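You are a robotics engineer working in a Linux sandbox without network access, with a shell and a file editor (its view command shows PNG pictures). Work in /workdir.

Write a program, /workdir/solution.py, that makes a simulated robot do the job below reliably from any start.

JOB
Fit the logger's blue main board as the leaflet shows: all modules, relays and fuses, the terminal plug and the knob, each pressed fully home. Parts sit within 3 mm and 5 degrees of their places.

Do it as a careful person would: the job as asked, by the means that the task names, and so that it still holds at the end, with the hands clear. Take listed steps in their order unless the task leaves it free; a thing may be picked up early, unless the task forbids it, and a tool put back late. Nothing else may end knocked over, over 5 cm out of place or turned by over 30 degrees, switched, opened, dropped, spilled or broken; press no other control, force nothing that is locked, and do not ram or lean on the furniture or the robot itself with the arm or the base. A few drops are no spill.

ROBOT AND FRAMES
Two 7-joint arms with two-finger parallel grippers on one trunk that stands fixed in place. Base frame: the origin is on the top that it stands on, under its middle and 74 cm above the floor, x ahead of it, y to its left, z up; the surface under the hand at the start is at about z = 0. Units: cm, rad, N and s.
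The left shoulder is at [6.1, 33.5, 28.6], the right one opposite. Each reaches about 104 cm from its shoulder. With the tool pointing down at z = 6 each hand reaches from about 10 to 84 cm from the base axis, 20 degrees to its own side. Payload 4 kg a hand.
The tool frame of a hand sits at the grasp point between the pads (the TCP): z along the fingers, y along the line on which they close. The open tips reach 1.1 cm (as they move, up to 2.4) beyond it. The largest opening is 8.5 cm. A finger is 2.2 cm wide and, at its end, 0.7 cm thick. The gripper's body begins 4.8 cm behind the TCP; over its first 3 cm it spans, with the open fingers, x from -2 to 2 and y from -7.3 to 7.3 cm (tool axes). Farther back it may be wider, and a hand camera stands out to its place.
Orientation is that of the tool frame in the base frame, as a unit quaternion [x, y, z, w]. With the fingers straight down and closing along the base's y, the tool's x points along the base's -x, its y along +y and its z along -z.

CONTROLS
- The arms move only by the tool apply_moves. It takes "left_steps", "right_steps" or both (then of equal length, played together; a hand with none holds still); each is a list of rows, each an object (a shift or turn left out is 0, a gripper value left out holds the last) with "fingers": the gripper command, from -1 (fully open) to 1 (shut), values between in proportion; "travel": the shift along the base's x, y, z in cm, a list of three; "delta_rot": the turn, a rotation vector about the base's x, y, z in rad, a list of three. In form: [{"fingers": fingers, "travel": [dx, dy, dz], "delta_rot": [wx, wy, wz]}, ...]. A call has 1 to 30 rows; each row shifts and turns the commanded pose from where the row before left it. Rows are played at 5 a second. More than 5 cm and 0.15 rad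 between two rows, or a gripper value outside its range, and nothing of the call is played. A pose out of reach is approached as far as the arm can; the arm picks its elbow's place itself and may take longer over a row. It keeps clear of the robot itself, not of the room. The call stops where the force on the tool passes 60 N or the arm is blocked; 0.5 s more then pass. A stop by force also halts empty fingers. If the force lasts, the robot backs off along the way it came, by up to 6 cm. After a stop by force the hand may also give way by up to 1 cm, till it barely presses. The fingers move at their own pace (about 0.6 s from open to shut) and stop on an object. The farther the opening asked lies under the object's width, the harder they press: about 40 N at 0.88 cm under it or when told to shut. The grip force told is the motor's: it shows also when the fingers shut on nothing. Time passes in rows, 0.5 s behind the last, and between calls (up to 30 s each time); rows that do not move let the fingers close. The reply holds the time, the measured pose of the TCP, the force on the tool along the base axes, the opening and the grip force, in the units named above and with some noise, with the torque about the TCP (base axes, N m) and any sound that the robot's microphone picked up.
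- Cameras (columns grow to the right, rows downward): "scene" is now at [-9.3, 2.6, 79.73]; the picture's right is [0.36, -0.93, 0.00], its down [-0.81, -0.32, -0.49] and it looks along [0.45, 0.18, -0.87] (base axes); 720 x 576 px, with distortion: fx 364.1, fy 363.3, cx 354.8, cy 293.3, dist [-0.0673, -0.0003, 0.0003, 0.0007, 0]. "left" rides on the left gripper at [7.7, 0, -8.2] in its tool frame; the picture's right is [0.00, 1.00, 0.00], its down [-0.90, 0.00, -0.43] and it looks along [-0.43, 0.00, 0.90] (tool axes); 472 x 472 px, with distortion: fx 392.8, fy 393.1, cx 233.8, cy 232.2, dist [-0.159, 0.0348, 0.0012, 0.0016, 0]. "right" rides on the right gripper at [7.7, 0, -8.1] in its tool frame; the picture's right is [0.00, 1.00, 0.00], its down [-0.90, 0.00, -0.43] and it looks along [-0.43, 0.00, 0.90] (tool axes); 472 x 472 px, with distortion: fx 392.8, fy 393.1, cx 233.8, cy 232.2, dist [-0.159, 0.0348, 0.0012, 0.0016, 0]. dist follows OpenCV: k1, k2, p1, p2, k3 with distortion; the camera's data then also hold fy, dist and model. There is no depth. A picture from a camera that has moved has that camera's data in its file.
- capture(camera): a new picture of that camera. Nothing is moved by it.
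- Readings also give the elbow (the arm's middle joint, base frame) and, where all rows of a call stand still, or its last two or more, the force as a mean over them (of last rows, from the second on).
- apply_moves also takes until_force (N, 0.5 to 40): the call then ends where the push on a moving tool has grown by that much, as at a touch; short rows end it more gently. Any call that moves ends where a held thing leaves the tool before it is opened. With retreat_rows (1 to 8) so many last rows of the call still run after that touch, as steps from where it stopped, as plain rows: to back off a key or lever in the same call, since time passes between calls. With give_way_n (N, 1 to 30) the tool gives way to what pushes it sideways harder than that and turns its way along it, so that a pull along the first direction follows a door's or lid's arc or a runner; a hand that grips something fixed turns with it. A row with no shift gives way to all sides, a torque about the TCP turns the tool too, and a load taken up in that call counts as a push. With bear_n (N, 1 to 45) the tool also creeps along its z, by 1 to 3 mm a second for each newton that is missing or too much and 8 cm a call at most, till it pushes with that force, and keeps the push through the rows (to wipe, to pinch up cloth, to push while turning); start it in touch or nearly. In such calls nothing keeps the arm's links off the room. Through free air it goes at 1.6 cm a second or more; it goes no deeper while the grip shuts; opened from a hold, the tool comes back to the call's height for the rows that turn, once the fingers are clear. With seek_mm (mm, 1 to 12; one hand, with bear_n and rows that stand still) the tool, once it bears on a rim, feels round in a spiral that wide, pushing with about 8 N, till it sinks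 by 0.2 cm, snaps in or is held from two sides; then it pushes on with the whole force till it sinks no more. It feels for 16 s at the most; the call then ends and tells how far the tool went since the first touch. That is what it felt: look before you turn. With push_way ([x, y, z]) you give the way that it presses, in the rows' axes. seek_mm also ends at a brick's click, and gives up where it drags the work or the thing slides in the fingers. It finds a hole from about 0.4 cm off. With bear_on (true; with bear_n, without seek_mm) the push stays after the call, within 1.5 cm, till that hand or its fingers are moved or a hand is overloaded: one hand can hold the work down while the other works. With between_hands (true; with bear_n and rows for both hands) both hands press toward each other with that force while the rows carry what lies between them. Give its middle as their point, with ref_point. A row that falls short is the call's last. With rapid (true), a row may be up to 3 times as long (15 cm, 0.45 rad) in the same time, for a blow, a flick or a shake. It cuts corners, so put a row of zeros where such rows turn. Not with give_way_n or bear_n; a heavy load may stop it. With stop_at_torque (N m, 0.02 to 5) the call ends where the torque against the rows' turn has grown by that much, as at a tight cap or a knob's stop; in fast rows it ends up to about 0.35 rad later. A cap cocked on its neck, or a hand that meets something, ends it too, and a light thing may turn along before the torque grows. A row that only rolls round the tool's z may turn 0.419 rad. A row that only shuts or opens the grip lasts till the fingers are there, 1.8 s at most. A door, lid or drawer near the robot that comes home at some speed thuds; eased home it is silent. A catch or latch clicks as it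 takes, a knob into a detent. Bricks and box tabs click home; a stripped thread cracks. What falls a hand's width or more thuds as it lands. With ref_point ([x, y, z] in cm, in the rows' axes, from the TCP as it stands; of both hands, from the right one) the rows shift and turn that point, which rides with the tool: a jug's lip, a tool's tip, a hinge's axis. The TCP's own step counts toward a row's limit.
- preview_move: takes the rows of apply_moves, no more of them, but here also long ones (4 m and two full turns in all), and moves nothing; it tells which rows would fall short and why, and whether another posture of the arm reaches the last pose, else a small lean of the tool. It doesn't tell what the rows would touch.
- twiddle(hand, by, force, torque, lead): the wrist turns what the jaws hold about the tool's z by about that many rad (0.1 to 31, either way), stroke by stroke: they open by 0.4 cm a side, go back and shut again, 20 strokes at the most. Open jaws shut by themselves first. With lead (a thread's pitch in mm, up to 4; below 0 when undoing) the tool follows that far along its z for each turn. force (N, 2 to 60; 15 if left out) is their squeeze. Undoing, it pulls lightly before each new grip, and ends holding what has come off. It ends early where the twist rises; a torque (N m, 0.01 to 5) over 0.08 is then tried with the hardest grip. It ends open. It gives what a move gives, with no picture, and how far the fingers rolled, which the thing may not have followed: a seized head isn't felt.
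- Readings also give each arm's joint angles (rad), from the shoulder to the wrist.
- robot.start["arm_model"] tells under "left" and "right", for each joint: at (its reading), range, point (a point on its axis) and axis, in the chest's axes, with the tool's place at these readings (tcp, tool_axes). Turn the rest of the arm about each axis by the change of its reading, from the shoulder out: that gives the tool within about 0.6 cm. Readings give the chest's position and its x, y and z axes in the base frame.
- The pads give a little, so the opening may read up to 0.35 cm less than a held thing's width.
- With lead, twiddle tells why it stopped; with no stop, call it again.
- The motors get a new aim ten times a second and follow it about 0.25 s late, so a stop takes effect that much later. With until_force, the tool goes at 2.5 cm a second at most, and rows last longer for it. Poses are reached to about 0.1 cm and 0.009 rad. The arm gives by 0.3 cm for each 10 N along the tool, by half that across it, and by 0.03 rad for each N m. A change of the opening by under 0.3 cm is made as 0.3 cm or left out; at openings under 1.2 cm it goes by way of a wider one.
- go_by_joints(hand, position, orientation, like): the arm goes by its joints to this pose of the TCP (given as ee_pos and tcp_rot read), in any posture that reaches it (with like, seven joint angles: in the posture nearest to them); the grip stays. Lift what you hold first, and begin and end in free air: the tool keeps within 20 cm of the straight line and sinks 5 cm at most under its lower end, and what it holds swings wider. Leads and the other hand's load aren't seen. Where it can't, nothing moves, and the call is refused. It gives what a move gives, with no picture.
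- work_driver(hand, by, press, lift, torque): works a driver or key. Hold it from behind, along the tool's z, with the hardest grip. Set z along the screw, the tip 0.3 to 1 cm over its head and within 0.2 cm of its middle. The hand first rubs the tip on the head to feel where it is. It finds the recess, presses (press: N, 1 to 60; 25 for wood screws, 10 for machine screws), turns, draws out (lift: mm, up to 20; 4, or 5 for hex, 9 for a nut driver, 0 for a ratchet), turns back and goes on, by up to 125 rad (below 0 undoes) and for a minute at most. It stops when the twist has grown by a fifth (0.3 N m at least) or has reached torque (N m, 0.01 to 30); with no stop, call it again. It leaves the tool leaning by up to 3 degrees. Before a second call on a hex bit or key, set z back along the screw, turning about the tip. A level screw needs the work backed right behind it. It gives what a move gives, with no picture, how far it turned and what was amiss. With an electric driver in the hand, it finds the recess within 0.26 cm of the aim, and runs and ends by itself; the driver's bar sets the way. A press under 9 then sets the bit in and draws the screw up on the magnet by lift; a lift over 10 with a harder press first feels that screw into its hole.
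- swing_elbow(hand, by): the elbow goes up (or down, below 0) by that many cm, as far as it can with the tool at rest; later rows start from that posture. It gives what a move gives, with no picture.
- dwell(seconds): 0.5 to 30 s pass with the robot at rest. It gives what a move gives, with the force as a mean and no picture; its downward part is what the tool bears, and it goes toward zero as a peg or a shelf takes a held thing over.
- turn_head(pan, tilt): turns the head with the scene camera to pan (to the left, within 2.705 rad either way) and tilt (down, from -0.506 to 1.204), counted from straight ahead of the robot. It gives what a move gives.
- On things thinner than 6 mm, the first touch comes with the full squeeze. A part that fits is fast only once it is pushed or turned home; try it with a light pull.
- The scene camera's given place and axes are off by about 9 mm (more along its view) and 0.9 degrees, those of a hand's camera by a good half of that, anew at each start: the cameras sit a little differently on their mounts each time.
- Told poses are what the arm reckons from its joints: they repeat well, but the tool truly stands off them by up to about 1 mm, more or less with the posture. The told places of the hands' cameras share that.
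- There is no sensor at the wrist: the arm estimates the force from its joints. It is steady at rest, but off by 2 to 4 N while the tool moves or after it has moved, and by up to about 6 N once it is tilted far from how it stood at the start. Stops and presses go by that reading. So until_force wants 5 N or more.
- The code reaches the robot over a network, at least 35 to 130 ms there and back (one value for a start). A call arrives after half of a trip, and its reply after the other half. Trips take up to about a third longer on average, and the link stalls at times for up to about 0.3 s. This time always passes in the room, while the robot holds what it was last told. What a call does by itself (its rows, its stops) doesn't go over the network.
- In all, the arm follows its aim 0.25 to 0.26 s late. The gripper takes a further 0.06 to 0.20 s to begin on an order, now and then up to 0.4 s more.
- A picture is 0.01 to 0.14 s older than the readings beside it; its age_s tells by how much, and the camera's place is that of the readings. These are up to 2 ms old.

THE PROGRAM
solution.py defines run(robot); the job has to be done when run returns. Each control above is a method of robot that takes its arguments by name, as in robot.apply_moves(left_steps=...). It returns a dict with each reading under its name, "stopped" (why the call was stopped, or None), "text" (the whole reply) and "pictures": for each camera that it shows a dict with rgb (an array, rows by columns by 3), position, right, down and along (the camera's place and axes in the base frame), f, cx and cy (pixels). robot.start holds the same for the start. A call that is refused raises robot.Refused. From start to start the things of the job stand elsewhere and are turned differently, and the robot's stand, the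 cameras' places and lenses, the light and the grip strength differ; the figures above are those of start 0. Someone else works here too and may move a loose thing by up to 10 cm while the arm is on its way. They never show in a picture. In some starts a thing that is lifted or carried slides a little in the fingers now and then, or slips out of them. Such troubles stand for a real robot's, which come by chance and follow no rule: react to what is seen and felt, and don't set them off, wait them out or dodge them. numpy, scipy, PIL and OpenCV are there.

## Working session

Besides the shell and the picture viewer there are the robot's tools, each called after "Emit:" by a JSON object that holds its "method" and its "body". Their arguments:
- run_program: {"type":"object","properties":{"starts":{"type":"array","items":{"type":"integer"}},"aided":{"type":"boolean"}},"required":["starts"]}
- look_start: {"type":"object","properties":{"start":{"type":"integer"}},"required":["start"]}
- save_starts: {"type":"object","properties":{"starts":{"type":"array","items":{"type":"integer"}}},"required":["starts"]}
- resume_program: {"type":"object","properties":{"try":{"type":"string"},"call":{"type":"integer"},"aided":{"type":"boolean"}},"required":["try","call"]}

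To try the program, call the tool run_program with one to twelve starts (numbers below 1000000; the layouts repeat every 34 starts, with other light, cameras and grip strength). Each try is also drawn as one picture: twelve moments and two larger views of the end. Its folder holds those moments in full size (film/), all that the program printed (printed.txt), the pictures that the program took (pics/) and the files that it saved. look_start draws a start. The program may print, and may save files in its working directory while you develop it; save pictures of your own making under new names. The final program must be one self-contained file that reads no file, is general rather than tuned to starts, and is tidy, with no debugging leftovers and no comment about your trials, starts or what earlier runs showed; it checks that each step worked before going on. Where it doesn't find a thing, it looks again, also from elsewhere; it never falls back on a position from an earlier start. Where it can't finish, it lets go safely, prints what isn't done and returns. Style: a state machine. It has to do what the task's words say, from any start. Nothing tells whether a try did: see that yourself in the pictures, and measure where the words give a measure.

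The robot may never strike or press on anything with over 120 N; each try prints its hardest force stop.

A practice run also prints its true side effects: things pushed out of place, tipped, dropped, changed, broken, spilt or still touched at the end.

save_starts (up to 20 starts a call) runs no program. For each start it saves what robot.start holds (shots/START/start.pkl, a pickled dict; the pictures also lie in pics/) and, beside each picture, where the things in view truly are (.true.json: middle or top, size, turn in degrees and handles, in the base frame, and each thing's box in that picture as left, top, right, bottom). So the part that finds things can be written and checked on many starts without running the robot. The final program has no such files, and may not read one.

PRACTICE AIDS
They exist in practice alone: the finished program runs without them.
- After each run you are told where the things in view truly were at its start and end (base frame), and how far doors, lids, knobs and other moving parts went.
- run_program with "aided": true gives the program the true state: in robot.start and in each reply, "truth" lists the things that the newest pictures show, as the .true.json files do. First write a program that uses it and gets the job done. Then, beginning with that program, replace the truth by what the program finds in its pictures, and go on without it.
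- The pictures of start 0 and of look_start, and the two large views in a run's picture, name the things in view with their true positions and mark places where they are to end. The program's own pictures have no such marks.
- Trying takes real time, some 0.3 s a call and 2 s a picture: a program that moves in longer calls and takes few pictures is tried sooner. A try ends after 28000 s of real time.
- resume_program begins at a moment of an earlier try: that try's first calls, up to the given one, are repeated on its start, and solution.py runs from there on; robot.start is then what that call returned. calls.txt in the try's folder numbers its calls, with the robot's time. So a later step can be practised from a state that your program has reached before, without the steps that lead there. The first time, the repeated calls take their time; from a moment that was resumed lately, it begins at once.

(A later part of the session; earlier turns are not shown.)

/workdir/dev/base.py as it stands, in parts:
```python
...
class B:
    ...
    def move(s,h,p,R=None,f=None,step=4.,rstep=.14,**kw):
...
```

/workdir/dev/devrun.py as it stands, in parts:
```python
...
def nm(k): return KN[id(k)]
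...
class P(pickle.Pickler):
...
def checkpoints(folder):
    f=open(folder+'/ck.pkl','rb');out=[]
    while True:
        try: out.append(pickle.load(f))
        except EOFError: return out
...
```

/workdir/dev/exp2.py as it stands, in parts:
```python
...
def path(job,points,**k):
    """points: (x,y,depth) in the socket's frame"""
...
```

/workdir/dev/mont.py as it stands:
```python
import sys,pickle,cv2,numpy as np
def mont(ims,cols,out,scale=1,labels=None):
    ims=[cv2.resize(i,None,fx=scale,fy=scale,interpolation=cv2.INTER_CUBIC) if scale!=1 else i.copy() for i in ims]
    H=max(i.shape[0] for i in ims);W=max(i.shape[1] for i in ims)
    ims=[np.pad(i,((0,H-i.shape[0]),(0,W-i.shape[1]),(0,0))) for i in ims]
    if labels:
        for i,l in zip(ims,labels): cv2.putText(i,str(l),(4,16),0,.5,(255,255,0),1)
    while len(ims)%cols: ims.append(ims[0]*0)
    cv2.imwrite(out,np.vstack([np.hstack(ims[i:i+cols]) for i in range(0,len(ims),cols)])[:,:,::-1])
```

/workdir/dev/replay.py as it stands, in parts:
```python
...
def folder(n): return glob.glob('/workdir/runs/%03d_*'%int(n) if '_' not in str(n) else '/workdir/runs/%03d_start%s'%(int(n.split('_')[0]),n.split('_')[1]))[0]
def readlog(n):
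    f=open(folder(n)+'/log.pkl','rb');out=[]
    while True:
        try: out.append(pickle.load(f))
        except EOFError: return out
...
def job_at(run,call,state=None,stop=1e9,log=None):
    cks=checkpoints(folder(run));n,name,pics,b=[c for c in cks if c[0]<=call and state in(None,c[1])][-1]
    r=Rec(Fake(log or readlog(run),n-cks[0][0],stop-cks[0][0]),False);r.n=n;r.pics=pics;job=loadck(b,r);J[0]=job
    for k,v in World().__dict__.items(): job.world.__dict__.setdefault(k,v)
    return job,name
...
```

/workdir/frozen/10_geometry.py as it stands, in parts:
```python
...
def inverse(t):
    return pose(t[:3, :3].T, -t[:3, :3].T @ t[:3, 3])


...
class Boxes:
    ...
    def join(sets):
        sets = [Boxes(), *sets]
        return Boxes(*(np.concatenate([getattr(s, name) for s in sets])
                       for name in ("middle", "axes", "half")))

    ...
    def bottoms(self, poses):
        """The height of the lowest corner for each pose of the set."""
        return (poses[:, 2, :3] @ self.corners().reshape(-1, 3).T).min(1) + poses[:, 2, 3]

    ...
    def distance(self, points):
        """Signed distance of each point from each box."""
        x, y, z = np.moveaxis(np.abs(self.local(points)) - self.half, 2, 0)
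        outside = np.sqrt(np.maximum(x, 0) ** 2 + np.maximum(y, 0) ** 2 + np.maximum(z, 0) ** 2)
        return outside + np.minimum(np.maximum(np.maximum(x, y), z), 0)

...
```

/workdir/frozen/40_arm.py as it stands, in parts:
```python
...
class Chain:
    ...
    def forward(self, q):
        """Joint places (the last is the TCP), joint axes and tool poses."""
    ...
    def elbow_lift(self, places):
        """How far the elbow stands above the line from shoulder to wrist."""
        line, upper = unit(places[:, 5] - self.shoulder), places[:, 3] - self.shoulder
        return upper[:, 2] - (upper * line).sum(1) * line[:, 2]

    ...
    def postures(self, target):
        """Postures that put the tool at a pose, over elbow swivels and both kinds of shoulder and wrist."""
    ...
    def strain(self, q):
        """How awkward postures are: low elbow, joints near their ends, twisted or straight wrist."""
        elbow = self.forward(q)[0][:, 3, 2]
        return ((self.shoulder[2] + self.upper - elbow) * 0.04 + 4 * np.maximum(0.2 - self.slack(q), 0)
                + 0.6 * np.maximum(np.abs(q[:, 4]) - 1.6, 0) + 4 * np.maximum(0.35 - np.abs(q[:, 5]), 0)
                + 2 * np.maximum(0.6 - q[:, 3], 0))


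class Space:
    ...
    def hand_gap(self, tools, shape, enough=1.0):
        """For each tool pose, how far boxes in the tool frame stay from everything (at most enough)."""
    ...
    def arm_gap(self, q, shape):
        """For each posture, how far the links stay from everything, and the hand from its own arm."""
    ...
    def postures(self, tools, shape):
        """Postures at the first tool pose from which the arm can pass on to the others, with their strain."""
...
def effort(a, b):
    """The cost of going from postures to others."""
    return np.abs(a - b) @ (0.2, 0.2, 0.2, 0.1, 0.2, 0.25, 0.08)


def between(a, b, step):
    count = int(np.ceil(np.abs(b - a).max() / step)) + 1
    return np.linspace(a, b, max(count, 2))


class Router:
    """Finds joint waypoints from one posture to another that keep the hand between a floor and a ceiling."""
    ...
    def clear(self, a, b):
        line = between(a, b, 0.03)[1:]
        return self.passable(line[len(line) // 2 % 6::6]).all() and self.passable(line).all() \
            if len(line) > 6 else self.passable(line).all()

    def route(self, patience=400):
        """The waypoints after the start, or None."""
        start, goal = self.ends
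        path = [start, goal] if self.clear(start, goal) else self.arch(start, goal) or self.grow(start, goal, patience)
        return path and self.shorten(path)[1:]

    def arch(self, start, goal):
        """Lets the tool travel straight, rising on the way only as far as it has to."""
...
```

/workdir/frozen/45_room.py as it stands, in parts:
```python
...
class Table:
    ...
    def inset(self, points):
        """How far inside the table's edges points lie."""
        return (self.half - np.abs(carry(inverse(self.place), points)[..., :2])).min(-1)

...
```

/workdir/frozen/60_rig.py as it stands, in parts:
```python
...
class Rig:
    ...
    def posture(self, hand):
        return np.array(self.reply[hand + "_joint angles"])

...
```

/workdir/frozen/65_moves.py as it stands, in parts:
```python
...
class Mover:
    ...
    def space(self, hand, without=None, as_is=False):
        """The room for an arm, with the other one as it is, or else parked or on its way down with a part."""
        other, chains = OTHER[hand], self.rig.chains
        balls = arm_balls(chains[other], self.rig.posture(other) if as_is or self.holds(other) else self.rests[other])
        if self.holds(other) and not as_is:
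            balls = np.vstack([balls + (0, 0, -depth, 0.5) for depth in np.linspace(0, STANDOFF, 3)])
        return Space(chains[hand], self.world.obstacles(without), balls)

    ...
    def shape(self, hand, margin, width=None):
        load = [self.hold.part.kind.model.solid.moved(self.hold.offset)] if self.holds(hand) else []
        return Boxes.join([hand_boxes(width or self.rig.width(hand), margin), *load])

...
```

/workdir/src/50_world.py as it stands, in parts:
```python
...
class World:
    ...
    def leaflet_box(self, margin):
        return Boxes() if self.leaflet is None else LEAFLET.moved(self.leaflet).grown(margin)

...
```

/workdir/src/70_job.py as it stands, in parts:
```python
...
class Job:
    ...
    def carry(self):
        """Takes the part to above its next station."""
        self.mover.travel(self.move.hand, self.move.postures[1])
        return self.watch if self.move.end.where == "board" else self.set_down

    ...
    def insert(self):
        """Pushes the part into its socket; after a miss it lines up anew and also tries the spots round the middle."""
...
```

```bash
cd /workdir; cat src/55_plan.py
```

```text
# ---------------------------------------------------------------------------- planning grips and transfers

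GAPE = 1.0          # how much wider than a part the fingers open
STANDOFF = 5.5      # the hand comes and goes straight from this far above a part
STEEPEST = 1.15     # the farthest that the tool leans from straight down
HANDLING = 2.0      # the cost of setting a part down on the way
EASY = 3.0          # a move that costs less isn't worth improving
SLACK = 0.2         # by so much a measured place may eat into the room that was planned round the hand
CAMERA_LINE = unit(np.array([-7.7, 0, 9.5]))
FINGERS_DOWN = turn(EY * np.pi)
RELEASES = [turn(EX * roll) @ turn(EY * lean) @ FINGERS_DOWN
            for roll in (0, -0.3, 0.3, -0.6, 0.6) for lean in np.linspace(-1.35, 1.35, 19)]


@dataclass
class Move:
    """One arm takes a part to a station; grip is the tool's pose in the part's frame."""
    hand: str
    grip: np.ndarray
    width: float
    postures: tuple
    end: Station
    cost: float
    key: tuple = None
    rough: bool = False


def approaches(clasps, count):
    """So many ways to come at each clasp: for each way its clasp, and the tool pose with the tips at its middle."""
    held, tools = [], []
    for clasp_, angle, side in itertools.product(clasps, np.arange(count) * 2 * np.pi / count, (1, -1)):
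        along = level(angle)
        rotation = np.array([np.cross(side * EZ, along), side * EZ, along]).T
        held.append(clasp_)
        tools.append(clasp_.frame @ pose(rotation, -along * tip_reach(clasp_.width)))
    return held, np.array(tools)


class Planner:
    """Chooses arm, grip and stations for one part; spaces hold everything but that part."""

    def __init__(self, kind, spaces, postures, table, banned=(), rough=()):
        self.kind, self.spaces, self.now, self.table, self.banned = kind, spaces, postures, table, banned
        self.boxes = next(iter(spaces.values())).boxes
        self.clasps, self.tools = approaches([*kind.clasps, *rough], 36 if rough else 72)
        self.awkward, self.reach = lru_cache(None)(self._awkward), lru_cache(None)(self._reach)

    def _awkward(self, station):
        """The cost of each approach at a station (inf where the hand can't be there)."""
        tools = station.place @ self.tools
        lean, roll = np.arccos(np.clip(-tools[:, 2, 2], -1, 1)), np.abs(tools[:, 2, 1])
        cost = 0.9 * lean ** 2 + 0.4 * lean + 3 * roll + 0.5 * np.array([clasp_.dislike for clasp_ in self.clasps])
        if station.where == "board":
            cost += 0.8 * lean + 0.5 * np.abs(np.arccos(np.clip(-tools[:, 2, :3] @ CAMERA_LINE, -1, 1)) - 0.7)
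        cost[(lean > STEEPEST) | (roll > 0.65)] = np.inf
        open_ = np.nonzero(np.isfinite(cost))[0]
        if len(open_):
            gaps = self.boxes.near(station.place[:3, 3], 25).clearance(tools[open_], body_boxes(3.0), 1.5)
            cost[open_] += np.where(gaps > -0.4, 0.25 * (1.5 - gaps), np.inf)
        return cost

    def _reach(self, station, index, hand):
        """Postures above a station from which an arm can make an approach, with their strain."""
        tool, space = station.place @ self.tools[index], self.spaces[hand]
        if space.hand_gap(tool, body_boxes(3.0))[0] < -0.4:
            return np.empty((0, 7)), np.empty(0)
        return space.postures([raised(tool, STANDOFF), tool], hand_boxes(3.0, 0.3))

    def pads(self, index, stations):
        """Slides the pads over a clasp as far as the surroundings allow: the best grip and its cost."""
        clasp_, tool, margin = self.clasps[index], self.tools[index], self.kind.margin
        middle = clasp_.frame[:3, 3]
        around = Boxes.join([self.kind.model.solid.grown(-0.04)]
                            + [self.boxes.moved(inverse(station.place)).near(middle, 7) for station in stations])
        fingers = finger_boxes(clasp_.width + 2 * margin, clasp_.width + GAPE).grown(margin)
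        steps = np.linspace(-0.96, 0.96, 25)
        face = carry(clasp_.frame, np.array(list(itertools.product(steps, steps, [0]))) * clasp_.half)
        across, along = ((face - middle) @ tool[:3, :3])[:, [0, 2]].T
        shifts = np.linspace(-1.2, 1.2, 17)

        def grips(depths):
            out = np.tile(tool, (len(shifts), 1, 1))
            out[:, :3, 3] += np.outer(shifts, tool[:3, 0]) + np.outer(depths, tool[:3, 2])
            return out

        clear, blocked = np.full(len(shifts), along.min()), np.full(len(shifts), min(along.max(), 2.6 + along.min()))
        for _ in range(7):
            depths = (clear + blocked) / 2
            free = around.clearance(grips(depths), fingers, 0.01) > 0
            clear, blocked = np.where(free, depths, clear), np.where(free, blocked, depths)
        covered = (np.abs(across - shifts[:, None]) < 1.1) & (along < clear[:, None])
        area = covered.mean(1) * 4 * clasp_.half[0] * clasp_.half[1]
        centres = covered @ face / np.maximum(covered.sum(1), 1)[:, None]
        off_axis = np.abs((centres * (1, 1, 0)) @ np.cross(EZ, tool[:3, 1]))
        patches = covered.reshape(-1, len(steps), len(steps))
        overlap = np.min([patches.any(2 - axis).mean(1) * 2 * clasp_.half[axis] for axis in (0, 1)], 0)
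        cost = 0.6 / np.sqrt(area + 1e-6) + 0.6 * off_axis + 0.1 * np.abs(shifts) + 25 * np.maximum(0.28 - overlap, 0)
        best = cost.argmin()
        return (grips(clear)[best], cost[best]) if area[best] > 0.06 else (None, np.inf)

    def passage(self, hand, station, grip, width, slack=0.0):
        """The standoff from which the open hand has a straight way to a grip: above it, else aslant; or None."""
        tool, shape = station.place @ grip, hand_boxes(width, 0.3 - slack, 0.02 - slack, width + GAPE)
        own, jaws = self.kind.model.solid.moved(station.place), hand_boxes(width + GAPE, -0.05 - slack)
        sideways = unit(np.cross(tool[:3, 1], EZ))
        slants = [np.cross(sideways, tool[:3, 1]) + sideways * slope for slope in (0, 0.4, -0.4, 0.9, -0.9, 1.6, -1.6)]
        heights = (0, 0.3, 0.7, 1.2, 2, 3.5, STANDOFF)
        for way in [EZ] if station.where == "board" else [EZ, *slants]:
            tools = np.array([pose(place=way / way[2] * height) @ tool for height in heights])
            if own.clearance(tools[1:], jaws).min() > 0 and self.spaces[hand].hand_gap(tools, shape).min() > 0:
                return tools[-1]
        return None

    def transfer(self, start, end, limit=np.inf):
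        """The cheapest move between two stations that costs less than the limit, or None."""
        best, costs = None, self.awkward(start) + self.awkward(end) + end.cost
        for index in np.argsort(costs)[:90]:
            if costs[index] + 1.2 >= limit or (best and costs[index] > costs.min() + 1.5 + 0.2 * best.cost):
                break
            grip, width = None, self.clasps[index].width
            for hand in self.spaces:
                if (hand, index) in self.banned or not all(len(self.reach(s, index, hand)[0]) for s in (start, end)):
                    continue
                (first, first_strain), (last, last_strain) = (self.reach(s, index, hand) for s in (start, end))
                first_cost = first_strain + 0.4 * effort(first, self.now[hand])
                pairs = first_cost[:, None] + effort(first[:, None], last) + last_strain
                if costs[index] + pairs.min() + 0.2 >= limit:
                    continue
                if grip is None:
                    grip, grip_cost = self.pads(index, (start, end))
                if grip is None:
                    break
                cost = costs[index] + pairs.min() + grip_cost
                if cost < limit and all(self.passage(hand, s, grip, width) is not None for s in (start, end)):
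                    a, b = np.unravel_index(pairs.argmin(), pairs.shape)
                    best, limit = Move(hand, grip, width, (first[a], last[b]), end, cost, (hand, index)), cost
        return best

    def cheapest(self, start, ends, limit=np.inf):
        best = None
        for end in ends:
            if not best or best.cost > EASY:
                best = self.transfer(start, end, best.cost if best else limit) or best
        return best

    def free_spots(self, start, goal, count):
        """Roomy points of the table, not far off the way between two points, with their costs."""
        spots = CELLS[::2, ::2][self.table.inset(CELLS[::2, ::2]) > 12]
        room = self.boxes[1:].distance(spots + 0.3 * EZ).min(1) - self.kind.model.radius
        tall = next(iter(self.spaces.values())).large.distance(spots + 5 * EZ).min(1)
        bases = np.array([np.linalg.norm((spots - space.chain.shoulder)[:, :2], axis=1)
                          for space in self.spaces.values()])
        cost = (0.012 * (np.linalg.norm(spots - start, axis=1) + np.linalg.norm(spots - goal, axis=1))
                + 0.15 * np.maximum(7 - room, 0) + 0.04 * np.maximum(18 - tall, 0)
                + 0.015 * np.maximum(np.abs(bases - 48) - 12, 0).sum(0) + 0.05 * np.maximum(22 - bases.min(0), 0)
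                + 0.05 * np.maximum(22 - np.linalg.norm(spots, axis=1), 0))
        cost[(room < 3) | (bases.min(0) < 13) | (np.linalg.norm(spots, axis=1) < 14)] = np.inf
        cost -= cost.min()
        for _ in range(count):
            best = cost.argmin()
            if np.isfinite(cost[best]):
                yield spots[best], cost[best]
                cost = np.where(np.linalg.norm(spots - spots[best], axis=1) < 11, np.inf, cost)

    def detour(self, start, goals, limit):
        """The first of two moves by way of the table, where the part is set upright, or else as it lies now."""
        best, sides = None, [up for up in self.kind.sides if up[2] > 0.99]
        sides += [up for up in [self.kind.nearest_side(start.place[2, :3])] if abs(up[2]) < 0.4]
        spots = list(self.free_spots(start.place[:3, 3], goals[0].place[:3, 3], 6 if limit == np.inf else 2))
        for up, (spot, cost) in itertools.product(sides, spots):
            places = [self.kind.model.laid(turn(EZ * yaw) @ lifting(up), *spot[:2]) for yaw in EIGHTHS]
            stations = [Station(place, "table", cost + 1 - up[2]) for place in places]
            firsts = [self.transfer(start, station, limit - HANDLING - 2) for station in stations]
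            for first in sorted(filter(None, firsts), key=lambda move: move.cost)[:4]:
                second = self.cheapest(first.end, goals, limit - HANDLING - first.cost)
                if second:
                    best, limit = first, first.cost + HANDLING + second.cost
            if best:
                break
        return best

    def plan(self, start, goals):
        """The next move toward one of the goals: straight there, or by way of the table; else None."""
        best = self.cheapest(start, goals)
        if best and best.cost < 2 * HANDLING + 3:
            return best
        return self.detour(start, goals, best.cost if best else np.inf) or best

    def releases(self, grip, width):
        """Ways to let a held part go on the table, the best first: cost, the part's rotation, its height to fall."""
        model, shape = self.kind.model, hand_boxes(width, 0.4, 0.03, width + GAPE)
        rotations = np.array([*map(lifting, self.kind.all_sides), *(tool @ grip[:3, :3].T for tool in RELEASES)])
        places = np.array([pose(rotation) for rotation in rotations])
        tools, ups = places @ grip, rotations[:, 2]
        falls = np.maximum(model.solid.bottoms(places) - shape.bottoms(tools), 0)
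        landings = self.kind.landing(unit(ups[:, None] + 0.1 * CORNERS[[0, 3, 5, 6]]).reshape(-1, 3)).reshape(-1, 4, 3)
        tilts, topples = np.arccos(landings[..., 2].clip(-1, 1)), np.linalg.norm(landings - ups[:, None], axis=2)
        costs = (4 * tilts + 2 * topples).mean(1) + falls + 0.5 * falls ** 2
        costs += 1 + tools[:, 2, 2] + np.abs(tools[:, 2, 1])
        costs[tools[:, 2, 2] > -0.2] = np.inf
        return [(costs[k], rotations[k], falls[k]) for k in np.argsort(costs)[:12]]

    def set_aside(self, hand, place, grip, width, firsts=None):
        """A move that takes a gripped part to the open table and leaves it as near to upright as it can; or None."""
        firsts = np.array([self.now[hand]]) if firsts is None else firsts
        spots = list(self.free_spots(place[:3, 3], place[:3, 3], 5))
        for (_, rotation, fall), (spot, _) in itertools.product(self.releases(grip, width), spots):
            moves = []
            for yaw in EIGHTHS:
                station = Station(self.kind.model.laid(turn(EZ * yaw) @ rotation, *spot[:2], fall))
                tool = station.place @ grip
                lasts, strain = self.spaces[hand].postures([raised(tool, STANDOFF), tool], hand_boxes(3.0, 0.3))
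                if len(lasts) and self.passage(hand, station, grip, width, SLACK / 2) is not None:
                    pairs = 1.7 * effort(firsts[:, None], lasts) + strain
                    a, b = np.unravel_index(pairs.argmin(), pairs.shape)
                    moves.append(Move(hand, grip, width, (firsts[a], lasts[b]), station, pairs.min()))
            if moves:
                return min(moves, key=lambda move: move.cost + RANDOM.random())
        return None

    def tumble(self, start):
        """A move that takes the part by any grip and sets it aside; chance keeps it from being the same each time."""
        costs, options = self.awkward(start), []
        for index in np.nonzero(np.isfinite(costs))[0]:
            grip, cost = self.pads(index, (start,))
            if grip is not None:
                release = self.releases(grip, self.clasps[index].width)[0][0]
                options.append((0.5 * costs[index] + cost + release + RANDOM.random(), index, grip))
        for (_, index, grip), hand in itertools.product(sorted(options), RANDOM.permutation(HANDS).tolist()):
            clasp_, (firsts, strain) = self.clasps[index], self.reach(start, index, hand)
            if len(firsts) and self.passage(hand, start, grip, clasp_.width) is not None:
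                move = self.set_aside(hand, start.place, grip, clasp_.width, firsts[strain < strain.min() + 0.7])
                if move:
                    return replace(move, rough=clasp_.rough)
        return None
```

```bash
cd /workdir; cat > dev/strays.py <<'EOF'
"""strays.py RUNS: how near the table's edge, and how high, carried parts came"""
import sys;sys.path.insert(0,'/workdir/dev')
from replay import *
for run in sys.argv[1:]:
  for d in sorted(glob.glob('/workdir/runs/%03d_*'%int(run))):
    key='%s_%s'%(run,d.split('start')[1]);log=readlog(key);job,_=job_at(key,200,log=log);w=job.world
    prev=None;pts=[];calls=[]
    for k,(n,kw,o) in enumerate(log):
        if not isinstance(o,dict) or 'left_width' not in o: continue
        if n=='go_by_joints' and prev:
            h=kw['hand']
            if prev[h+'_grip_force']>8 and prev[h+'_width']>.2:
                q=between(np.array(prev[h+'_joint angles']),np.array(o[h+'_joint angles']),.03);P=job.rig.chains[h].forward(q)[2][:,:3,3];pts+=list(P);calls+=[k]*len(P)
        prev=o
    pts=np.array(pts);ins=w.table.inset(pts*(1,1,0));b=carry(inverse(w.board),pts);on=(np.abs(b[:,:2])<(13,8.5)).all(1)
    lf=w.leaflet_box(0).distance(pts*(1,1,0)+EZ).min(1)
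    print(key,'n',len(pts),'min inset %.1f (#%d) <5: %.3f'%(ins.min(),calls[ins.argmin()],(ins<5).mean()),'max z %.0f  >20: %.2f'%(pts[:,2].max(),(pts[:,2]>20).mean()),'over board %.2f'%on.mean(),'leaflet<3 %.3f'%(lf<3).mean(),flush=True)
EOF
OMP_NUM_THREADS=1 python3 dev/strays.py 39 40 37 34
```

```text
39_34 n 958 min inset -16.8 (#365) <5: 0.074 max z 110  >20: 0.13 over board 0.34 leaflet<3 0.000
39_35 n 1196 min inset 21.1 (#181) <5: 0.000 max z 14  >20: 0.00 over board 0.32 leaflet<3 0.000
39_43 n 882 min inset 15.1 (#110) <5: 0.000 max z 12  >20: 0.00 over board 0.37 leaflet<3 0.000
39_44 n 817 min inset 8.5 (#216) <5: 0.000 max z 15  >20: 0.00 over board 0.28 leaflet<3 0.000
40_36 n 789 min inset 19.2 (#587) <5: 0.000 max z 16  >20: 0.00 over board 0.34 leaflet<3 0.000
40_37 n 916 min inset 19.3 (#260) <5: 0.000 max z 16  >20: 0.00 over board 0.47 leaflet<3 0.000
40_38 n 938 min inset 16.9 (#403) <5: 0.000 max z 15  >20: 0.00 over board 0.29 leaflet<3 0.000
40_39 n 849 min inset 18.2 (#359) <5: 0.000 max z 15  >20: 0.00 over board 0.39 leaflet<3 0.000
40_40 n 1064 min inset 14.5 (#126) <5: 0.000 max z 12  >20: 0.00 over board 0.38 leaflet<3 0.000
40_41 n 1114 min inset 18.0 (#406) <5: 0.000 max z 12  >20: 0.00 over board 0.28 leaflet<3 0.000
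40_47 n 1212 min inset -18.4 (#602) <5: 0.084 max z 40  >20: 0.05 over board 0.22 leaflet<3 0.000
40_52 n 845 min inset 23.5 (#664) <5: 0.000 max z 12  >20: 0.00 over board 0.31 leaflet<3 0.000
37_18 n 934 min inset 26.3 (#166) <5: 0.000 max z 12  >20: 0.00 over board 0.32 leaflet<3 0.000
37_20 n 1079 min inset 19.3 (#307) <5: 0.000 max z 14  >20: 0.00 over board 0.27 leaflet<3 0.000
37_21 n 765 min inset 14.3 (#666) <5: 0.000 max z 16  >20: 0.00 over board 0.25 leaflet<3 0.000
37_26 n 845 min inset 22.8 (#114) <5: 0.000 max z 12  >20: 0.00 over board 0.35 leaflet<3 0.000
34_26 n 981 min inset 21.8 (#385) <5: 0.000 max z 12  >20: 0.00 over board 0.38 leaflet<3 0.000
34_27 n 1087 min inset 15.2 (#409) <5: 0.000 max z 17  >20: 0.00 over board 0.32 leaflet<3 0.000
34_28 n 843 min inset -33.0 (#500) <5: 0.123 max z 100  >20: 0.17 over board 0.42 leaflet<3 0.000
34_29 n 856 min inset 20.9 (#576) <5: 0.000 max z 13  >20: 0.00 over board 0.31 leaflet<3 0.000
```

```bash
cd /workdir; cat > /tmp/v.py <<'EOF'
import sys;sys.path.insert(0,'/workdir/dev')
from replay import *
np.set_printoptions(precision=2,suppress=True,linewidth=150)
for key,call in (('39_34',365),('40_47',595),('34_28',500)):
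    log=readlog(key);cks=checkpoints(folder(key));print(key,[(c[0],c[1]) for c in cks if call-25<c[0]<call+12])
    job,name=job_at(key,call,'carry',log=log) if any(c[1]=='carry' for c in cks) else job_at(key,call,log=log)
    m=job.move;h=m.hand;print(name,h,nm(job.kind),m.end.where,'cost %.1f'%m.cost,'\n',m.postures[0],'\n',m.postures[1],'effort',effort(*m.postures))
    ch=job.rig.chains[h];print(ch.forward(np.array(m.postures))[2][:,:3,3],ch.low,ch.high)
    print(ch.forward(np.array(m.postures))[2][:,:3,2])
EOF
OMP_NUM_THREADS=1 python3 /tmp/v.py; sed -n 75,150p src/40_arm.py
```

```text
39_34 [(343, 'find'), (343, 'inspect'), (349, 'plan'), (350, 'approach'), (356, 'pick'), (359, 'carry'), (367, 'set_down'), (373, 'inspect')]
carry right relay table cost 6.7 
 [ 1.3   1.09  0.    0.86 -0.05  1.63 -0.11] 
 [ 2.5   1.25  0.98  1.88  0.25  0.69 -2.07] effort 1.0232923239293799
[[18.64 19.03  8.71]
 [19.86  9.    8.83]] [-3.05 -2.2  -3.05  0.03 -3.05 -2.04 -3.05] [3.05 2.2  3.05 2.53 3.05 2.04 3.05]
[[-0.16 -0.39 -0.91]
 [ 0.91  0.   -0.42]]
40_47 [(571, 'inspect'), (578, 'plan'), (579, 'approach'), (592, 'pick'), (595, 'carry'), (595, 'recover'), (597, 'carry')]
carry right blue fuse board cost 7.6 
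 [ 2.41  1.28  0.97  1.49  0.07  0.93 -1.88] 
 [ 1.39  0.66  0.76  2.04 -1.33  0.96 -0.89] effort 0.7920646651984493
[[14.07 18.92  6.97]
 [25.05 10.85 10.8 ]] [-3.05 -2.2  -3.05  0.03 -3.05 -2.04 -3.05] [3.05 2.2  3.05 2.53 3.05 2.04 3.05]
[[ 0.85  0.01 -0.52]
 [-0.21  0.46 -0.87]]
34_28 [(482, 'plan'), (483, 'approach'), (495, 'pick'), (498, 'carry'), (505, 'watch'), (507, 'line_up')]
carry right blue fuse board cost 8.6 
 [ 2.27  1.45  1.16  1.06 -0.38  1.81 -2.09] 
 [1.22 0.55 0.   2.05 0.96 0.63 1.  ] effort 1.531999326492743
[[ 6.57  9.77  6.97]
 [34.46  1.2  10.79]] [-3.05 -2.2  -3.05  0.03 -3.05 -2.04 -3.05] [3.05 2.2  3.05 2.53 3.05 2.04 3.05]
[[ 0.6  -0.6  -0.52]
 [ 0.5  -0.05 -0.87]]

    def forward(self, q):
        """Joint places (the last is the TCP), joint axes and tool poses."""
        q = np.atleast_2d(q)
        rotation = np.tile(np.eye(3), (len(q), 1, 1))
        places, axes = np.empty((len(q), 8, 3)), np.empty((len(q), 7, 3))
        places[:, 0] = self.points[0]
        for i, axis in enumerate(self.axes):
            k, angle = np.cross(np.eye(3), axis), q[:, i, None, None]
            axes[:, i] = rotation @ axis
            rotation = rotation @ (np.eye(3) + np.sin(angle) * k + (1 - np.cos(angle)) * (k @ k))
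            places[:, i + 1] = places[:, i] + rotation @ (self.points[i + 1] - self.points[i])
        tools = np.tile(np.eye(4), (len(q), 1, 1))
        tools[:, :3, :3], tools[:, :3, 3] = rotation @ self.tool, places[:, 7]
        return places, axes, tools

    def tool_pose(self, q):
        return self.forward(q)[2][0]

    def balls(self, places):
        a, b = places[:, LIMBS[:, 0].astype(int)], places[:, LIMBS[:, 1].astype(int)]
        return a + (b - a) * LIMBS[:, 2:3]

    def elbow_lift(self, places):
        """How far the elbow stands above the line from shoulder to wrist."""
        line, upper = unit(places[:, 5] - self.shoulder), places[:, 3] - self.shoulder
        return upper[:, 2] - (upper * line).sum(1) * line[:, 2]

    def slack(self, q):
        return np.minimum(q - self.low, self.high - q).min(-1) - JOINT_MARGIN

    def refine(self, q, target, rounds=3):
        """Moves postures onto tool poses by the least change; tells which of them arrive."""
        q = np.array(q, float, ndmin=2)
        for left in range(rounds, -1, -1):
            places, axes, tools = self.forward(q)
            swing = turn_vector(target[..., :3, :3] @ tools[:, :3, :3].transpose(0, 2, 1))
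            error = np.hstack([target[..., :3, 3] - places[:, 7], 30 * swing])
            if left:
                rows = np.concatenate([np.cross(axes, places[:, 7:] - places[:, :7]), 30 * axes], 2)
                square = rows.transpose(0, 2, 1) @ rows + np.eye(6)
                q += (rows @ np.linalg.solve(square, error[:, :, None]))[:, :, 0]
        return q, (np.linalg.norm(error, axis=1) < 0.1) & (self.slack(q) > 0)

    def postures(self, target):
        """Postures that put the tool at a pose, over elbow swivels and both kinds of shoulder and wrist."""
        wrist = target[:3, 3] - target[:3, 2] * self.hand - self.shoulder
        span = np.linalg.norm(wrist)
        bend = np.arccos(np.clip((span ** 2 - self.upper ** 2 - self.fore ** 2)
                                 / (2 * self.upper * self.fore), -1, 1))
        if not 0.25 < bend < self.high[3] - JOINT_MARGIN:
            return np.empty((0, 7))
        line = wrist / span
        along = (self.upper ** 2 - self.fore ** 2 + span ** 2) / (2 * span)
        up = unit(EZ - line * line[2])
        circle = np.outer(np.cos(SWIVELS), up) + np.outer(np.sin(SWIVELS), np.cross(line, up))
        elbow = line * along + np.sqrt(self.upper ** 2 - along ** 2) * circle
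        upper, fore = unit(elbow), unit(wrist - elbow)
        hinge = unit(np.cross(upper, fore))
        shoulder_turn = np.stack([np.cross(hinge, upper), hinge, upper], 2)
        wrist_turn = np.stack([np.cross(hinge, fore), hinge, fore], 1) @ target[:3, :3] @ self.tool.T

        def angles(m, sign):
            return np.c_[np.arctan2(sign * m[:, 1, 2], sign * m[:, 0, 2]),
                         sign * np.arccos(np.clip(m[:, 2, 2], -1, 1)),
                         np.arctan2(sign * m[:, 2, 1], -sign * m[:, 2, 0])]

        q = np.vstack([np.c_[angles(shoulder_turn, a), np.full(len(SWIVELS), bend), angles(wrist_turn, b)]
                       for a in (1, -1) for b in (1, -1)]) * self.axes.sum(1)
        q, arrived = self.refine(q, target)
        return q[arrived]

    def strain(self, q):
        """How awkward postures are: low elbow, joints near their ends, twisted or straight wrist."""
        elbow = self.forward(q)[0][:, 3, 2]
        return ((self.shoulder[2] + self.upper - elbow) * 0.04 + 4 * np.maximum(0.2 - self.slack(q), 0)
```

```bash
cd /workdir; cat > dev/t_carry.py <<'EOF'
"""t_carry.py RUNS: which kind of route each carry needs"""
import sys;sys.path.insert(0,'/workdir/dev')
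from replay import *
for run in sys.argv[1:]:
  for d in sorted(glob.glob('/workdir/runs/%03d_*'%int(run))):
    key='%s_%s'%(run,d.split('start')[1]);log=readlog(key);out=[]
    for c in checkpoints(d):
        if c[1]!='carry': continue
        job,_=job_at(key,c[0],'carry',log=log);m=job.mover;h=job.move.hand
        sp=m.space(h);res='NONE';t=time.time()
        for start in (job.rig.posture(h),job.move.postures[0]):
          res='NONE'
          for ceil in (13,20):
            r=Router(sp,m.shape(h,.2),start,job.move.postures[1],5.,ceil)
            if r.clear(*r.ends): res='c';break
            if r.arch(*r.ends): res='a%d'%ceil;break
          else:
            for ceil in (13,20):
                if Router(sp,m.shape(h,.2),start,job.move.postures[1],5.,ceil).route(): res='GROW%d'%ceil;break
          out.append(res if start is not job.move.postures[0] else '/'+res+('' if res=='c' else '(%d %.1fs)'%(c[0],time.time()-t))+' ')
    print(key,''.join(out),flush=True)
EOF
OMP_NUM_THREADS=1 python3 dev/t_carry.py 39 40 37 34
```

```text
39_34 c/c c/c c/c a13/a13(240 0.1s) c/c a13/a13(316 0.1s) NONE/NONE(359 6.7s) c/c c/c a13/a13(504 0.1s) c/a13(544 0.1s) a13/a13(609 0.2s) c/c c/c 
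39_35 c/c c/c c/c c/c c/c a13/a13(345 0.2s) c/c a13/a13(433 0.1s) a13/a13(481 0.1s) c/c a13/a13(543 0.1s) a13/a13(575 0.1s) c/c c/c a13/a20(674 0.2s) c/c a13/a13(754 0.1s) c/c a13/a13(835 0.1s) c/c 
39_43 a13/a13(94 0.1s) c/c c/c c/c c/c c/c c/c a13/a13(371 0.1s) a13/a13(402 0.1s) a13/a13(447 0.1s) c/c a13/a13(518 0.1s) c/c c/c a13/a13(648 0.2s) a13/a13(699 0.2s) 
39_44 c/c c/c GROW13/GROW13(214 1.7s) a13/c c/c a13/a13(337 0.1s) c/c a13/a13(413 0.1s) c/c GROW13/GROW13(490 0.5s) a13/a20(550 0.2s) GROW13/GROW13(596 0.4s) c/c 
40_36 c/c c/c c/c c/c a13/a13(356 0.1s) a13/a13(405 0.1s) a13/a13(451 0.2s) c/c a13/a13(532 0.2s) GROW13/GROW13(583 0.5s) c/c 
40_37 c/c c/c c/c c/c GROW13/GROW13(301 0.5s) c/c a13/a13(383 0.1s) c/c c/c GROW13/GROW13(502 0.4s) c/c a13/a13(596 0.2s) a13/a13(642 0.2s) a13/a13(671 0.1s) c/c 
40_38 c/c c/c c/c c/c a13/a13(325 0.2s) c/c c/a13(402 0.0s) a13/a13(432 0.1s) c/a13(488 0.1s) a13/a13(536 0.2s) a13/a13(591 0.1s) c/c GROW13/GROW13(665 0.6s) c/c 
40_39 c/c c/c a13/a13(208 0.1s) c/c a13/a13(304 0.1s) GROW13/GROW13(358 0.4s) a13/a13(391 0.2s) a13/a13(438 0.1s) a13/a13(496 0.2s) a13/a13(545 0.3s) c/c 
40_40 c/c c/c c/c c/c a13/a13(363 0.2s) c/c c/c c/c c/c c/c a13/a13(577 0.1s) a13/a13(626 0.1s) a13/a13(647 0.2s) a13/a13(686 0.1s) c/c a13/a13(766 0.1s) c/c 
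40_41 c/c c/c c/c c/c c/c a13/a13(354 0.2s) c/c a13/a13(446 0.1s) c/c a13/c a13/a13(554 0.2s) c/c a13/a13(638 0.2s) a13/a13(683 0.2s) c/c c/c 
40_47 c/c c/c c/c c/c a13/a13(307 0.1s) GROW13/GROW13(366 1.0s) c/c c/a13(447 0.1s) GROW13/a13(529 0.2s) c/c NONE/NONE(595 7.7s) NONE/NONE(597 7.5s) c/c a13/a13(708 0.2s) c/c 
40_52 c/c c/c c/c c/c a13/a13(306 0.1s) c/c c/c c/c a13/a13(489 0.1s) c/c a13/a13(566 0.1s) a13/a13(615 0.2s) c/c 
37_18 c/c c/c c/c c/c a13/a13(315 0.2s) a13/a13(344 0.1s) c/c a13/a13(402 0.2s) c/c c/c c/c c/c c/c c/c c/c c/c c/c c/c c/c c/c c/c c/c c/c c/c c/c c/c c/c c/c c/c 
37_20 c/c c/c c/c c/c GROW13/GROW13(306 0.5s) a13/a13(365 0.1s) a13/c a13/a13(461 0.1s) GROW13/GROW13(494 0.5s) c/c a13/a13(572 0.2s) a13/a13(628 0.2s) c/c c/c 
37_21 c/c c/c c/c c/c a13/a13(328 0.2s) c/c c/c a13/a13(454 0.2s) GROW13/GROW13(505 0.4s) a13/a13(554 0.1s) c/c c/c GROW13/GROW13(664 1.2s) c/c 
37_26 c/c c/c c/c c/c c/c a13/a20(379 0.4s) a13/GROW13(422 0.4s) c/c c/a13(492 0.1s) a13/a13(555 0.1s) c/c a13/a13(646 0.1s) c/c a13/a13(728 0.2s) 
34_26 c/c c/c c/c c/c c/c a13/a20(335 0.4s) a13/a13(384 0.1s) c/c c/c c/c c/a13(518 0.1s) a13/a13(608 0.1s) c/c a13/a13(696 0.1s) a13/a13(732 0.1s) c/c c/c 
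34_27 c/c c/c c/c c/c a13/a13(329 0.2s) c/c a13/a13(408 0.1s) c/c a13/a13(480 0.0s) a13/a13(540 0.1s) c/c GROW13/GROW13(643 0.6s) a13/a13(687 0.1s) c/c c/c 
34_28 c/c c/c c/c c/c a13/a13(352 0.1s) a13/a13(403 0.1s) a13/a13(450 0.1s) NONE/NONE(498 7.3s) a13/a13(542 0.2s) c/c c/c 
34_29 a13/a13(132 0.2s) c/c c/c c/c a13/a13(363 0.2s) c/c a13/a13(434 0.1s) c/c GROW13/GROW13(512 0.4s) a13/a13(575 0.1s) a13/a13(623 0.1s) c/c 
```

```bash
cd /workdir; cat > /tmp/v.py <<'EOF'
import sys;sys.path.insert(0,'/workdir/dev')
from replay import *
np.set_printoptions(precision=1,suppress=True,linewidth=190)
for key,call in (('39_34',359),('40_47',595),('34_28',498),('39_44',214)):
    log=readlog(key)
    cks=checkpoints(folder(key));n,name,pics,b=[c for c in cks if c[0]==call and c[1]=='carry'][0]
    job,name=job_at(key,call,'carry',log=log)
    m=job.move;h=m.hand;mv=job.mover;sp=mv.space(h);sh=mv.shape(h,.2);ch=sp.chain
    print(key,h,'shoulder',ch.shoulder)
    for q in m.postures: P=ch.forward(q)[0][0];print('  elbow',P[3],'wrist',P[5],'tcp',P[7],'gap %.1f'%sp.arm_gap(q[None],sh)[0],'strain %.1f'%ch.strain(q[None])[0])
    L=np.linspace(*m.postures,15);print('  arm gap',sp.arm_gap(L,sh));print('  hand gap',sp.hand_gap(ch.forward(L)[2],sh));print('  h',sh.bottoms(ch.forward(L)[2]));print('  lift',ch.elbow_lift(ch.forward(L)[0]))
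EOF
OMP_NUM_THREADS=1 python3 /tmp/v.py; grep -n "^MAST\|^HEAD\|^LIMBS\|^SWIVELS" -A3 src/*.py | cut -c1-170
```

```text
39_34 right shoulder [  6.  -33.   28.6]
  elbow [16.4  2.7 48.2] wrist [23.6 31.1 36.8] tcp [18.6 19.   8.7] gap 5.8 strain 0.9
  elbow [-25.7  -8.4  41.3] wrist [-8.2  9.  21.9] tcp [19.9  9.   8.8] gap 0.5 strain 1.2
  arm gap [ 5.8  2.  -1.8 -5.1 -6.5 -5.5 -3.8 -5.6 -6.8 -6.2 -3.3 -0.5  0.5  0.8  0.5]
  hand gap [ 1.   1.   0.3 -1.7 -3.1 -4.2 -4.8 -4.9 -4.4 -3.6 -2.4 -0.8  1.   1.   1. ]
  h [ 5.8  2.8  0.3 -1.7 -3.1 -4.2 -4.8 -4.9 -4.4 -3.6 -2.4 -0.8  1.   3.2  5.6]
  lift [14.8 16.  17.1 18.1 18.9 19.5 20.  20.3 20.4 20.3 20.1 19.6 19.  18.3 17.4]
40_47 right shoulder [  6.  -33.   28.6]
  elbow [-23.6  -5.4  40. ] wrist [-12.3  18.7  23.2] tcp [14.1 18.9  7. ] gap 5.1 strain 1.2
  elbow [11.4 -7.4 61.5] wrist [31.4 -3.3 37.6] tcp [25.1 10.8 10.8] gap 13.3 strain 0.4
  arm gap [ 5.1  2.  -0.8 -3.3 -6.3 -9.5 -6.8 -3.7 -0.7  2.3  5.1  7.7 10.2 12.6 13.3]
  hand gap [ 1.   1.   0.7 -1.4 -2.2 -2.3 -2.1 -2.  -2.3 -1.8 -1.  -0.3  1.   1.   1. ]
  h [ 4.5  2.9  1.4  0.2 -0.7 -1.3 -1.5 -1.5 -1.2 -0.4  0.7  2.1  3.8  5.7  7.9]
  lift [14.8 15.8 16.7 17.7 18.6 19.5 20.4 21.3 22.2 23.  23.7 24.4 25.1 25.7 26.2]
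34_28 right shoulder [  6.  -33.   28.6]
  elbow [-20.3  -0.5  32.9] wrist [-12.1  28.3  23.2] tcp [6.6 9.8 7. ] gap 2.4 strain 1.7
  elbow [ 14.1 -12.7  64.5] wrist [19.1  2.8 37.6] tcp [34.5  1.2 10.8] gap 12.9 strain 0.2
  arm gap [ 2.4 -0.7 -3.8 -6.6 -6.9 -5.5 -2.4  1.   4.3  7.3 10.1 12.7 15.2 14.1 12.9]
  hand gap [1. 1. 1. 1. 1. 1. 1. 1. 1. 1. 1. 1. 1. 1. 1.]
  h [4.5 5.1 5.5 6.  6.3 6.6 6.8 6.8 6.5 6.3 6.3 6.3 6.6 7.2 7.9]
  lift [ 7.5  9.6 11.9 14.1 16.3 18.4 20.4 22.2 23.9 25.4 26.6 27.6 28.3 28.9 29.1]
39_44 left shoulder [ 6.  33.  28.6]
  elbow [ 5.4  3.7 58.8] wrist [ -6.2 -18.3  39.5] tcp [ -1.  -24.4   9.6] gap 3.2 strain 0.5
  elbow [23.4 12.4 60.9] wrist [ 28.4 -11.9  41.5] tcp [ 27.  -19.8  11.6] gap 16.2 strain 0.4
  arm gap [ 3.2  3.1  1.9  1.2  1.   1.4  2.2  3.4  4.9  6.7  8.6 10.7 12.8 15.  16.2]
  hand gap [ 1.   0.5 -2.2 -2.7 -2.  -4.4 -3.8 -1.1  1.   1.   1.   1.   1.   1.   1. ]
  h [5.9 5.7 5.5 5.4 5.5 5.6 5.8 6.  6.3 6.3 6.5 6.7 7.  7.4 7.9]
  lift [23.3 23.3 23.4 23.4 23.5 23.5 23.6 23.6 23.7 23.7 23.8 23.8 23.9 23.9 24. ]
src/40_arm.py:7:SWIVELS = np.linspace(-1.38, 1.38, 13)
src/40_arm.py-8-RANDOM = np.random.default_rng(0)
src/40_arm.py-9-
src/40_arm.py-10-
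--
src/40_arm.py:47:MAST = Boxes.join([drum("black", 0, 0, 10.2, 0, 4.2)[1],
src/40_arm.py-48-                   Boxes.of([(-3.5, 3.5, -3.5, 3.5, 0, 9), (-11.4, 8.4, -2.9, 2.9, 7.6, 10.9)]),
src/40_arm.py-49-                   Boxes.of([(-2.1, 2.1, -2.1, 2.1, z, z + 11) for z in range(0, 66, 11)])
src/40_arm.py-50-                   .moved(pose(turn(EY * -0.253), (0, 0, 10)))])
src/40_arm.py:51:HEAD = (-14, 0, 80, 9.0)
src/40_arm.py-52-
src/40_arm.py-53-# Balls that cover an arm: (joint, next joint, share of the way between them, radius).
src/40_arm.py:54:LIMBS = np.array([(1, 3, 0.0, 6.2)] + [(1, 3, k, 5.2) for k in np.linspace(0.14, 0.86, 6)]
src/40_arm.py-55-                 + [(3, 5, 0.0, 6.4)] + [(3, 5, k, 4.6) for k in np.linspace(0.17, 0.83, 5)]
src/40_arm.py-56-                 + [(5, 7, 0.0, 5.2), (5, 7, 0.16, 4.8), (5, 7, 0.3, 4.2), (5, 7, 0.42, 4.0)])
src/40_arm.py-57-UPPER_ARM, WRIST = slice(0, 5), slice(12, None)
```

```bash
cd /workdir; cp -r src bak/src_040; cat src/45_room.py | sed -n 1,45p; cat dev/t_plan.py; grep -n "Router(" -r src dev | cut -c1-160
```

```text
# ---------------------------------------------------------------------------- the room, from the head camera

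CELLS = np.stack(np.meshgrid(np.arange(-60.0, 131), np.arange(-115.0, 116), [0.0], indexing="ij"), -1)[:, :, 0]
LEAFLET_FACE = pose(turn(EX * 1.083), (0, -9.55, 0.2))
LEAFLET = Boxes.join([Boxes.of([(-21, 21, 0, 29.8, -6, 0)]).moved(LEAFLET_FACE),
                      Boxes.of([(-21, 21, -9.65, 9.65, 0, 0.3), (-21, 21, 0, 9.65, 0, 17)])])


def mat_mask(picture):
    return misfit_table(PAINTS.index("mat"))[colour_codes(picture.smooth)] < 1.8


class Table:
    """The rectangle of the mat."""

    def __init__(self, pictures):
        self.pictures = pictures
        mat = np.any([lookup(picture, mat_mask(picture), CELLS) for picture in pictures], axis=0)
        mat = cv2.morphologyEx(mat.astype(np.uint8), cv2.MORPH_OPEN, np.ones((3, 3), np.uint8))
        _, labels, stats, _ = cv2.connectedComponentsWithStats(mat)
        mat = (mat > 0) & (stats[labels, cv2.CC_STAT_AREA] > 120)
        (x, y), size, angle = cv2.minAreaRect(CELLS[mat][:, :2].astype(np.float32))
        self.place, self.half = flat_pose(x, y, np.radians(angle)), np.array(size) / 2 + 0.5

    def inset(self, points):
        """How far inside the table's edges points lie."""
        return (self.half - np.abs(carry(inverse(self.place), points)[..., :2])).min(-1)

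    def mask(self, picture, border):
        """The pixels that show the table top."""
        steps = np.stack(np.meshgrid(*(np.arange(2, size, 4.0) for size in picture.size)), -1)
        inset = self.inset(picture.on_plane(steps)).reshape(steps.shape[:2])
        return cv2.resize(inset.clip(-20, 20), tuple(picture.size.tolist())) > border

    def walls(self, leaflet):
        """Each edge counts as a wall, but for the front; a coloured top beyond an edge puts its wall farther off."""
        spans = []
        for quarter in range(4):
            frame = self.place @ flat_pose(0, 0, quarter * np.pi / 2)
            edge, length = np.roll(self.half, quarter)
            if leaflet is not None and frame[:3, 0] @ leaflet[:3, 1] < -0.7:
                continue
            beyond = carry(frame, [(edge + x, y * length, 0) for x in (10, 14, 18) for y in np.linspace(-0.9, 0.9, 20)])
            tinted = np.any([lookup(picture, np.ptp(picture.smooth, axis=2) > 0.35 * picture.smooth.max(2), beyond)
                             for picture in self.pictures], axis=0)
import sys,pickle,time;sys.path.insert(0,'/workdir/dev')
import lib;lib.load(globals(),'59')
np.set_printoptions(precision=1,suppress=True,linewidth=170)
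ALL=pickle.load(open('/workdir/dev/allt.pkl','rb'));TB=pickle.load(open('/workdir/dev/tables.pkl','rb'))
NAMES={'display module':'display','controller module':'controller','red driver module':'driver','purple shunt module':'shunt','orange relay':'relay','red blade fuse':'red fuse','blue blade fuse':'blue fuse','green terminal plug':'plug','silver knob':'knob','fuse stand':'stand'}
def setup(n):
    s=pickle.load(open('/workdir/shots/%d/start.pkl'%n,'rb'));w=World();w.table=Table.__new__(Table);w.table.place,w.table.half=TB[n][:2];w.walls=Boxes(*TB[n][2]);w.leaflet_margin=1.5
    for t in ALL[n]:
        F=flat_pose(*t['centre'][:2],np.radians(t['yaw']))
        if 'leaflet' in t['name']: w.leaflet=F
        elif 'board' in t['name']: w.board=F
        else:
            k=KINDS[NAMES[t['name']]];w.loose.append(Thing(k,k.model.laid(F[:3,:3]@turn(EX*np.radians(t['tilt'])),*t['centre'][:2])))
    C={h:Chain(s['arm_model'][h],np.array(s['chest position'])) for h in('left','right')}
    P={h:parked(Space(C[h],w.obstacles(),np.empty((0,4)))) for h in C}
    return w,C,P
O={'left':'right','right':'left'}
def solve(w,C,P,th,step):
    out=[];t0=time.time()
    for k in range(5):
        sp={h:Space(C[h],w.obstacles(th),arm_balls(C[O[h]],P[O[h]])) for h in C}
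        m=Planner(th.kind,sp,P,w.table).plan(Station(th.place),w.goals(step))
        if m is None:
            m=Planner(th.kind,sp,P,w.table,rough=list(rough_clasps(th.kind.model,th.place))).tumble(Station(th.place))
            if m is None: out.append('FAIL');break
            M=th.kind.model;up=m.end.place[2,:3];l=th.kind.landing(up[None])[0];dg=lambda v:np.degrees(np.arccos(min(v[2],1)))
            out.append('T%s%.1f[%d>%d f%.1f]'%('r'*m.rough,m.width,dg(up),dg(l),M.solid.moved(m.end.place).bottom()))
            R=m.end.place[:3,:3];th.place=M.laid(lifting(R@l)@R,*carry(m.end.place,M.middle)[:2]);r=resting(th.kind,th.place);th.place=th.place if r is None else r
            continue
        a,b=th.place@m.grip,m.end.place@m.grip;tl=lambda T:'%d%s'%(np.degrees(np.arccos(np.clip(-T[2,2],-1,1)))+.5,'' if abs(T[2,0])<.05 else 'h' if T[2,0]>0 else 'l')
        out.append('%s%s>%s%s%s:%.1f'%(m.hand[0].upper(),tl(a),tl(b),m.end.where[0],'' if m.end.place[2,2]>.9 else '_',m.cost));th.place=m.end.place
        if m.end.where=='board': break
    else: out.append('FAIL loop')
    return ' '.join(out)+(' (%.0fs)'%(time.time()-t0) if time.time()-t0>5 else '')
if __name__=='__main__':
  for n in eval(sys.argv[1]):
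    w,C,P=setup(n);line=[]
    for step,(name,x,y) in enumerate(STEPS):
        c=[t for t in w.loose if t.kind is KINDS[name]]
        if c: line.append(name[:4]+' '+solve(w,C,P,c[0],step));w.loose.remove(c[0])
        w.fitted.add(step)
    print(n,[P[h][[0,1,3]] for h in P],' | '.join(line),flush=True)
src/65_moves.py:82:            waypoints = Router(space, self.shape(hand, 0.2), self.rig.posture(hand), goal, *band).route()
dev/t_carry.py:14:            r=Router(sp,m.shape(h,.2),start,job.move.postures[1],5.,ceil)
dev/t_carry.py:19:                if Router(sp,m.shape(h,.2),start,job.move.postures[1],5.,ceil).route(): res='GROW%d'%ceil;break
dev/gather.py:26:        t=time.time();path=Router(s.space(h),hand_boxes(s.last[h+'_width'],.8)).route(s.q(h),goal)
```

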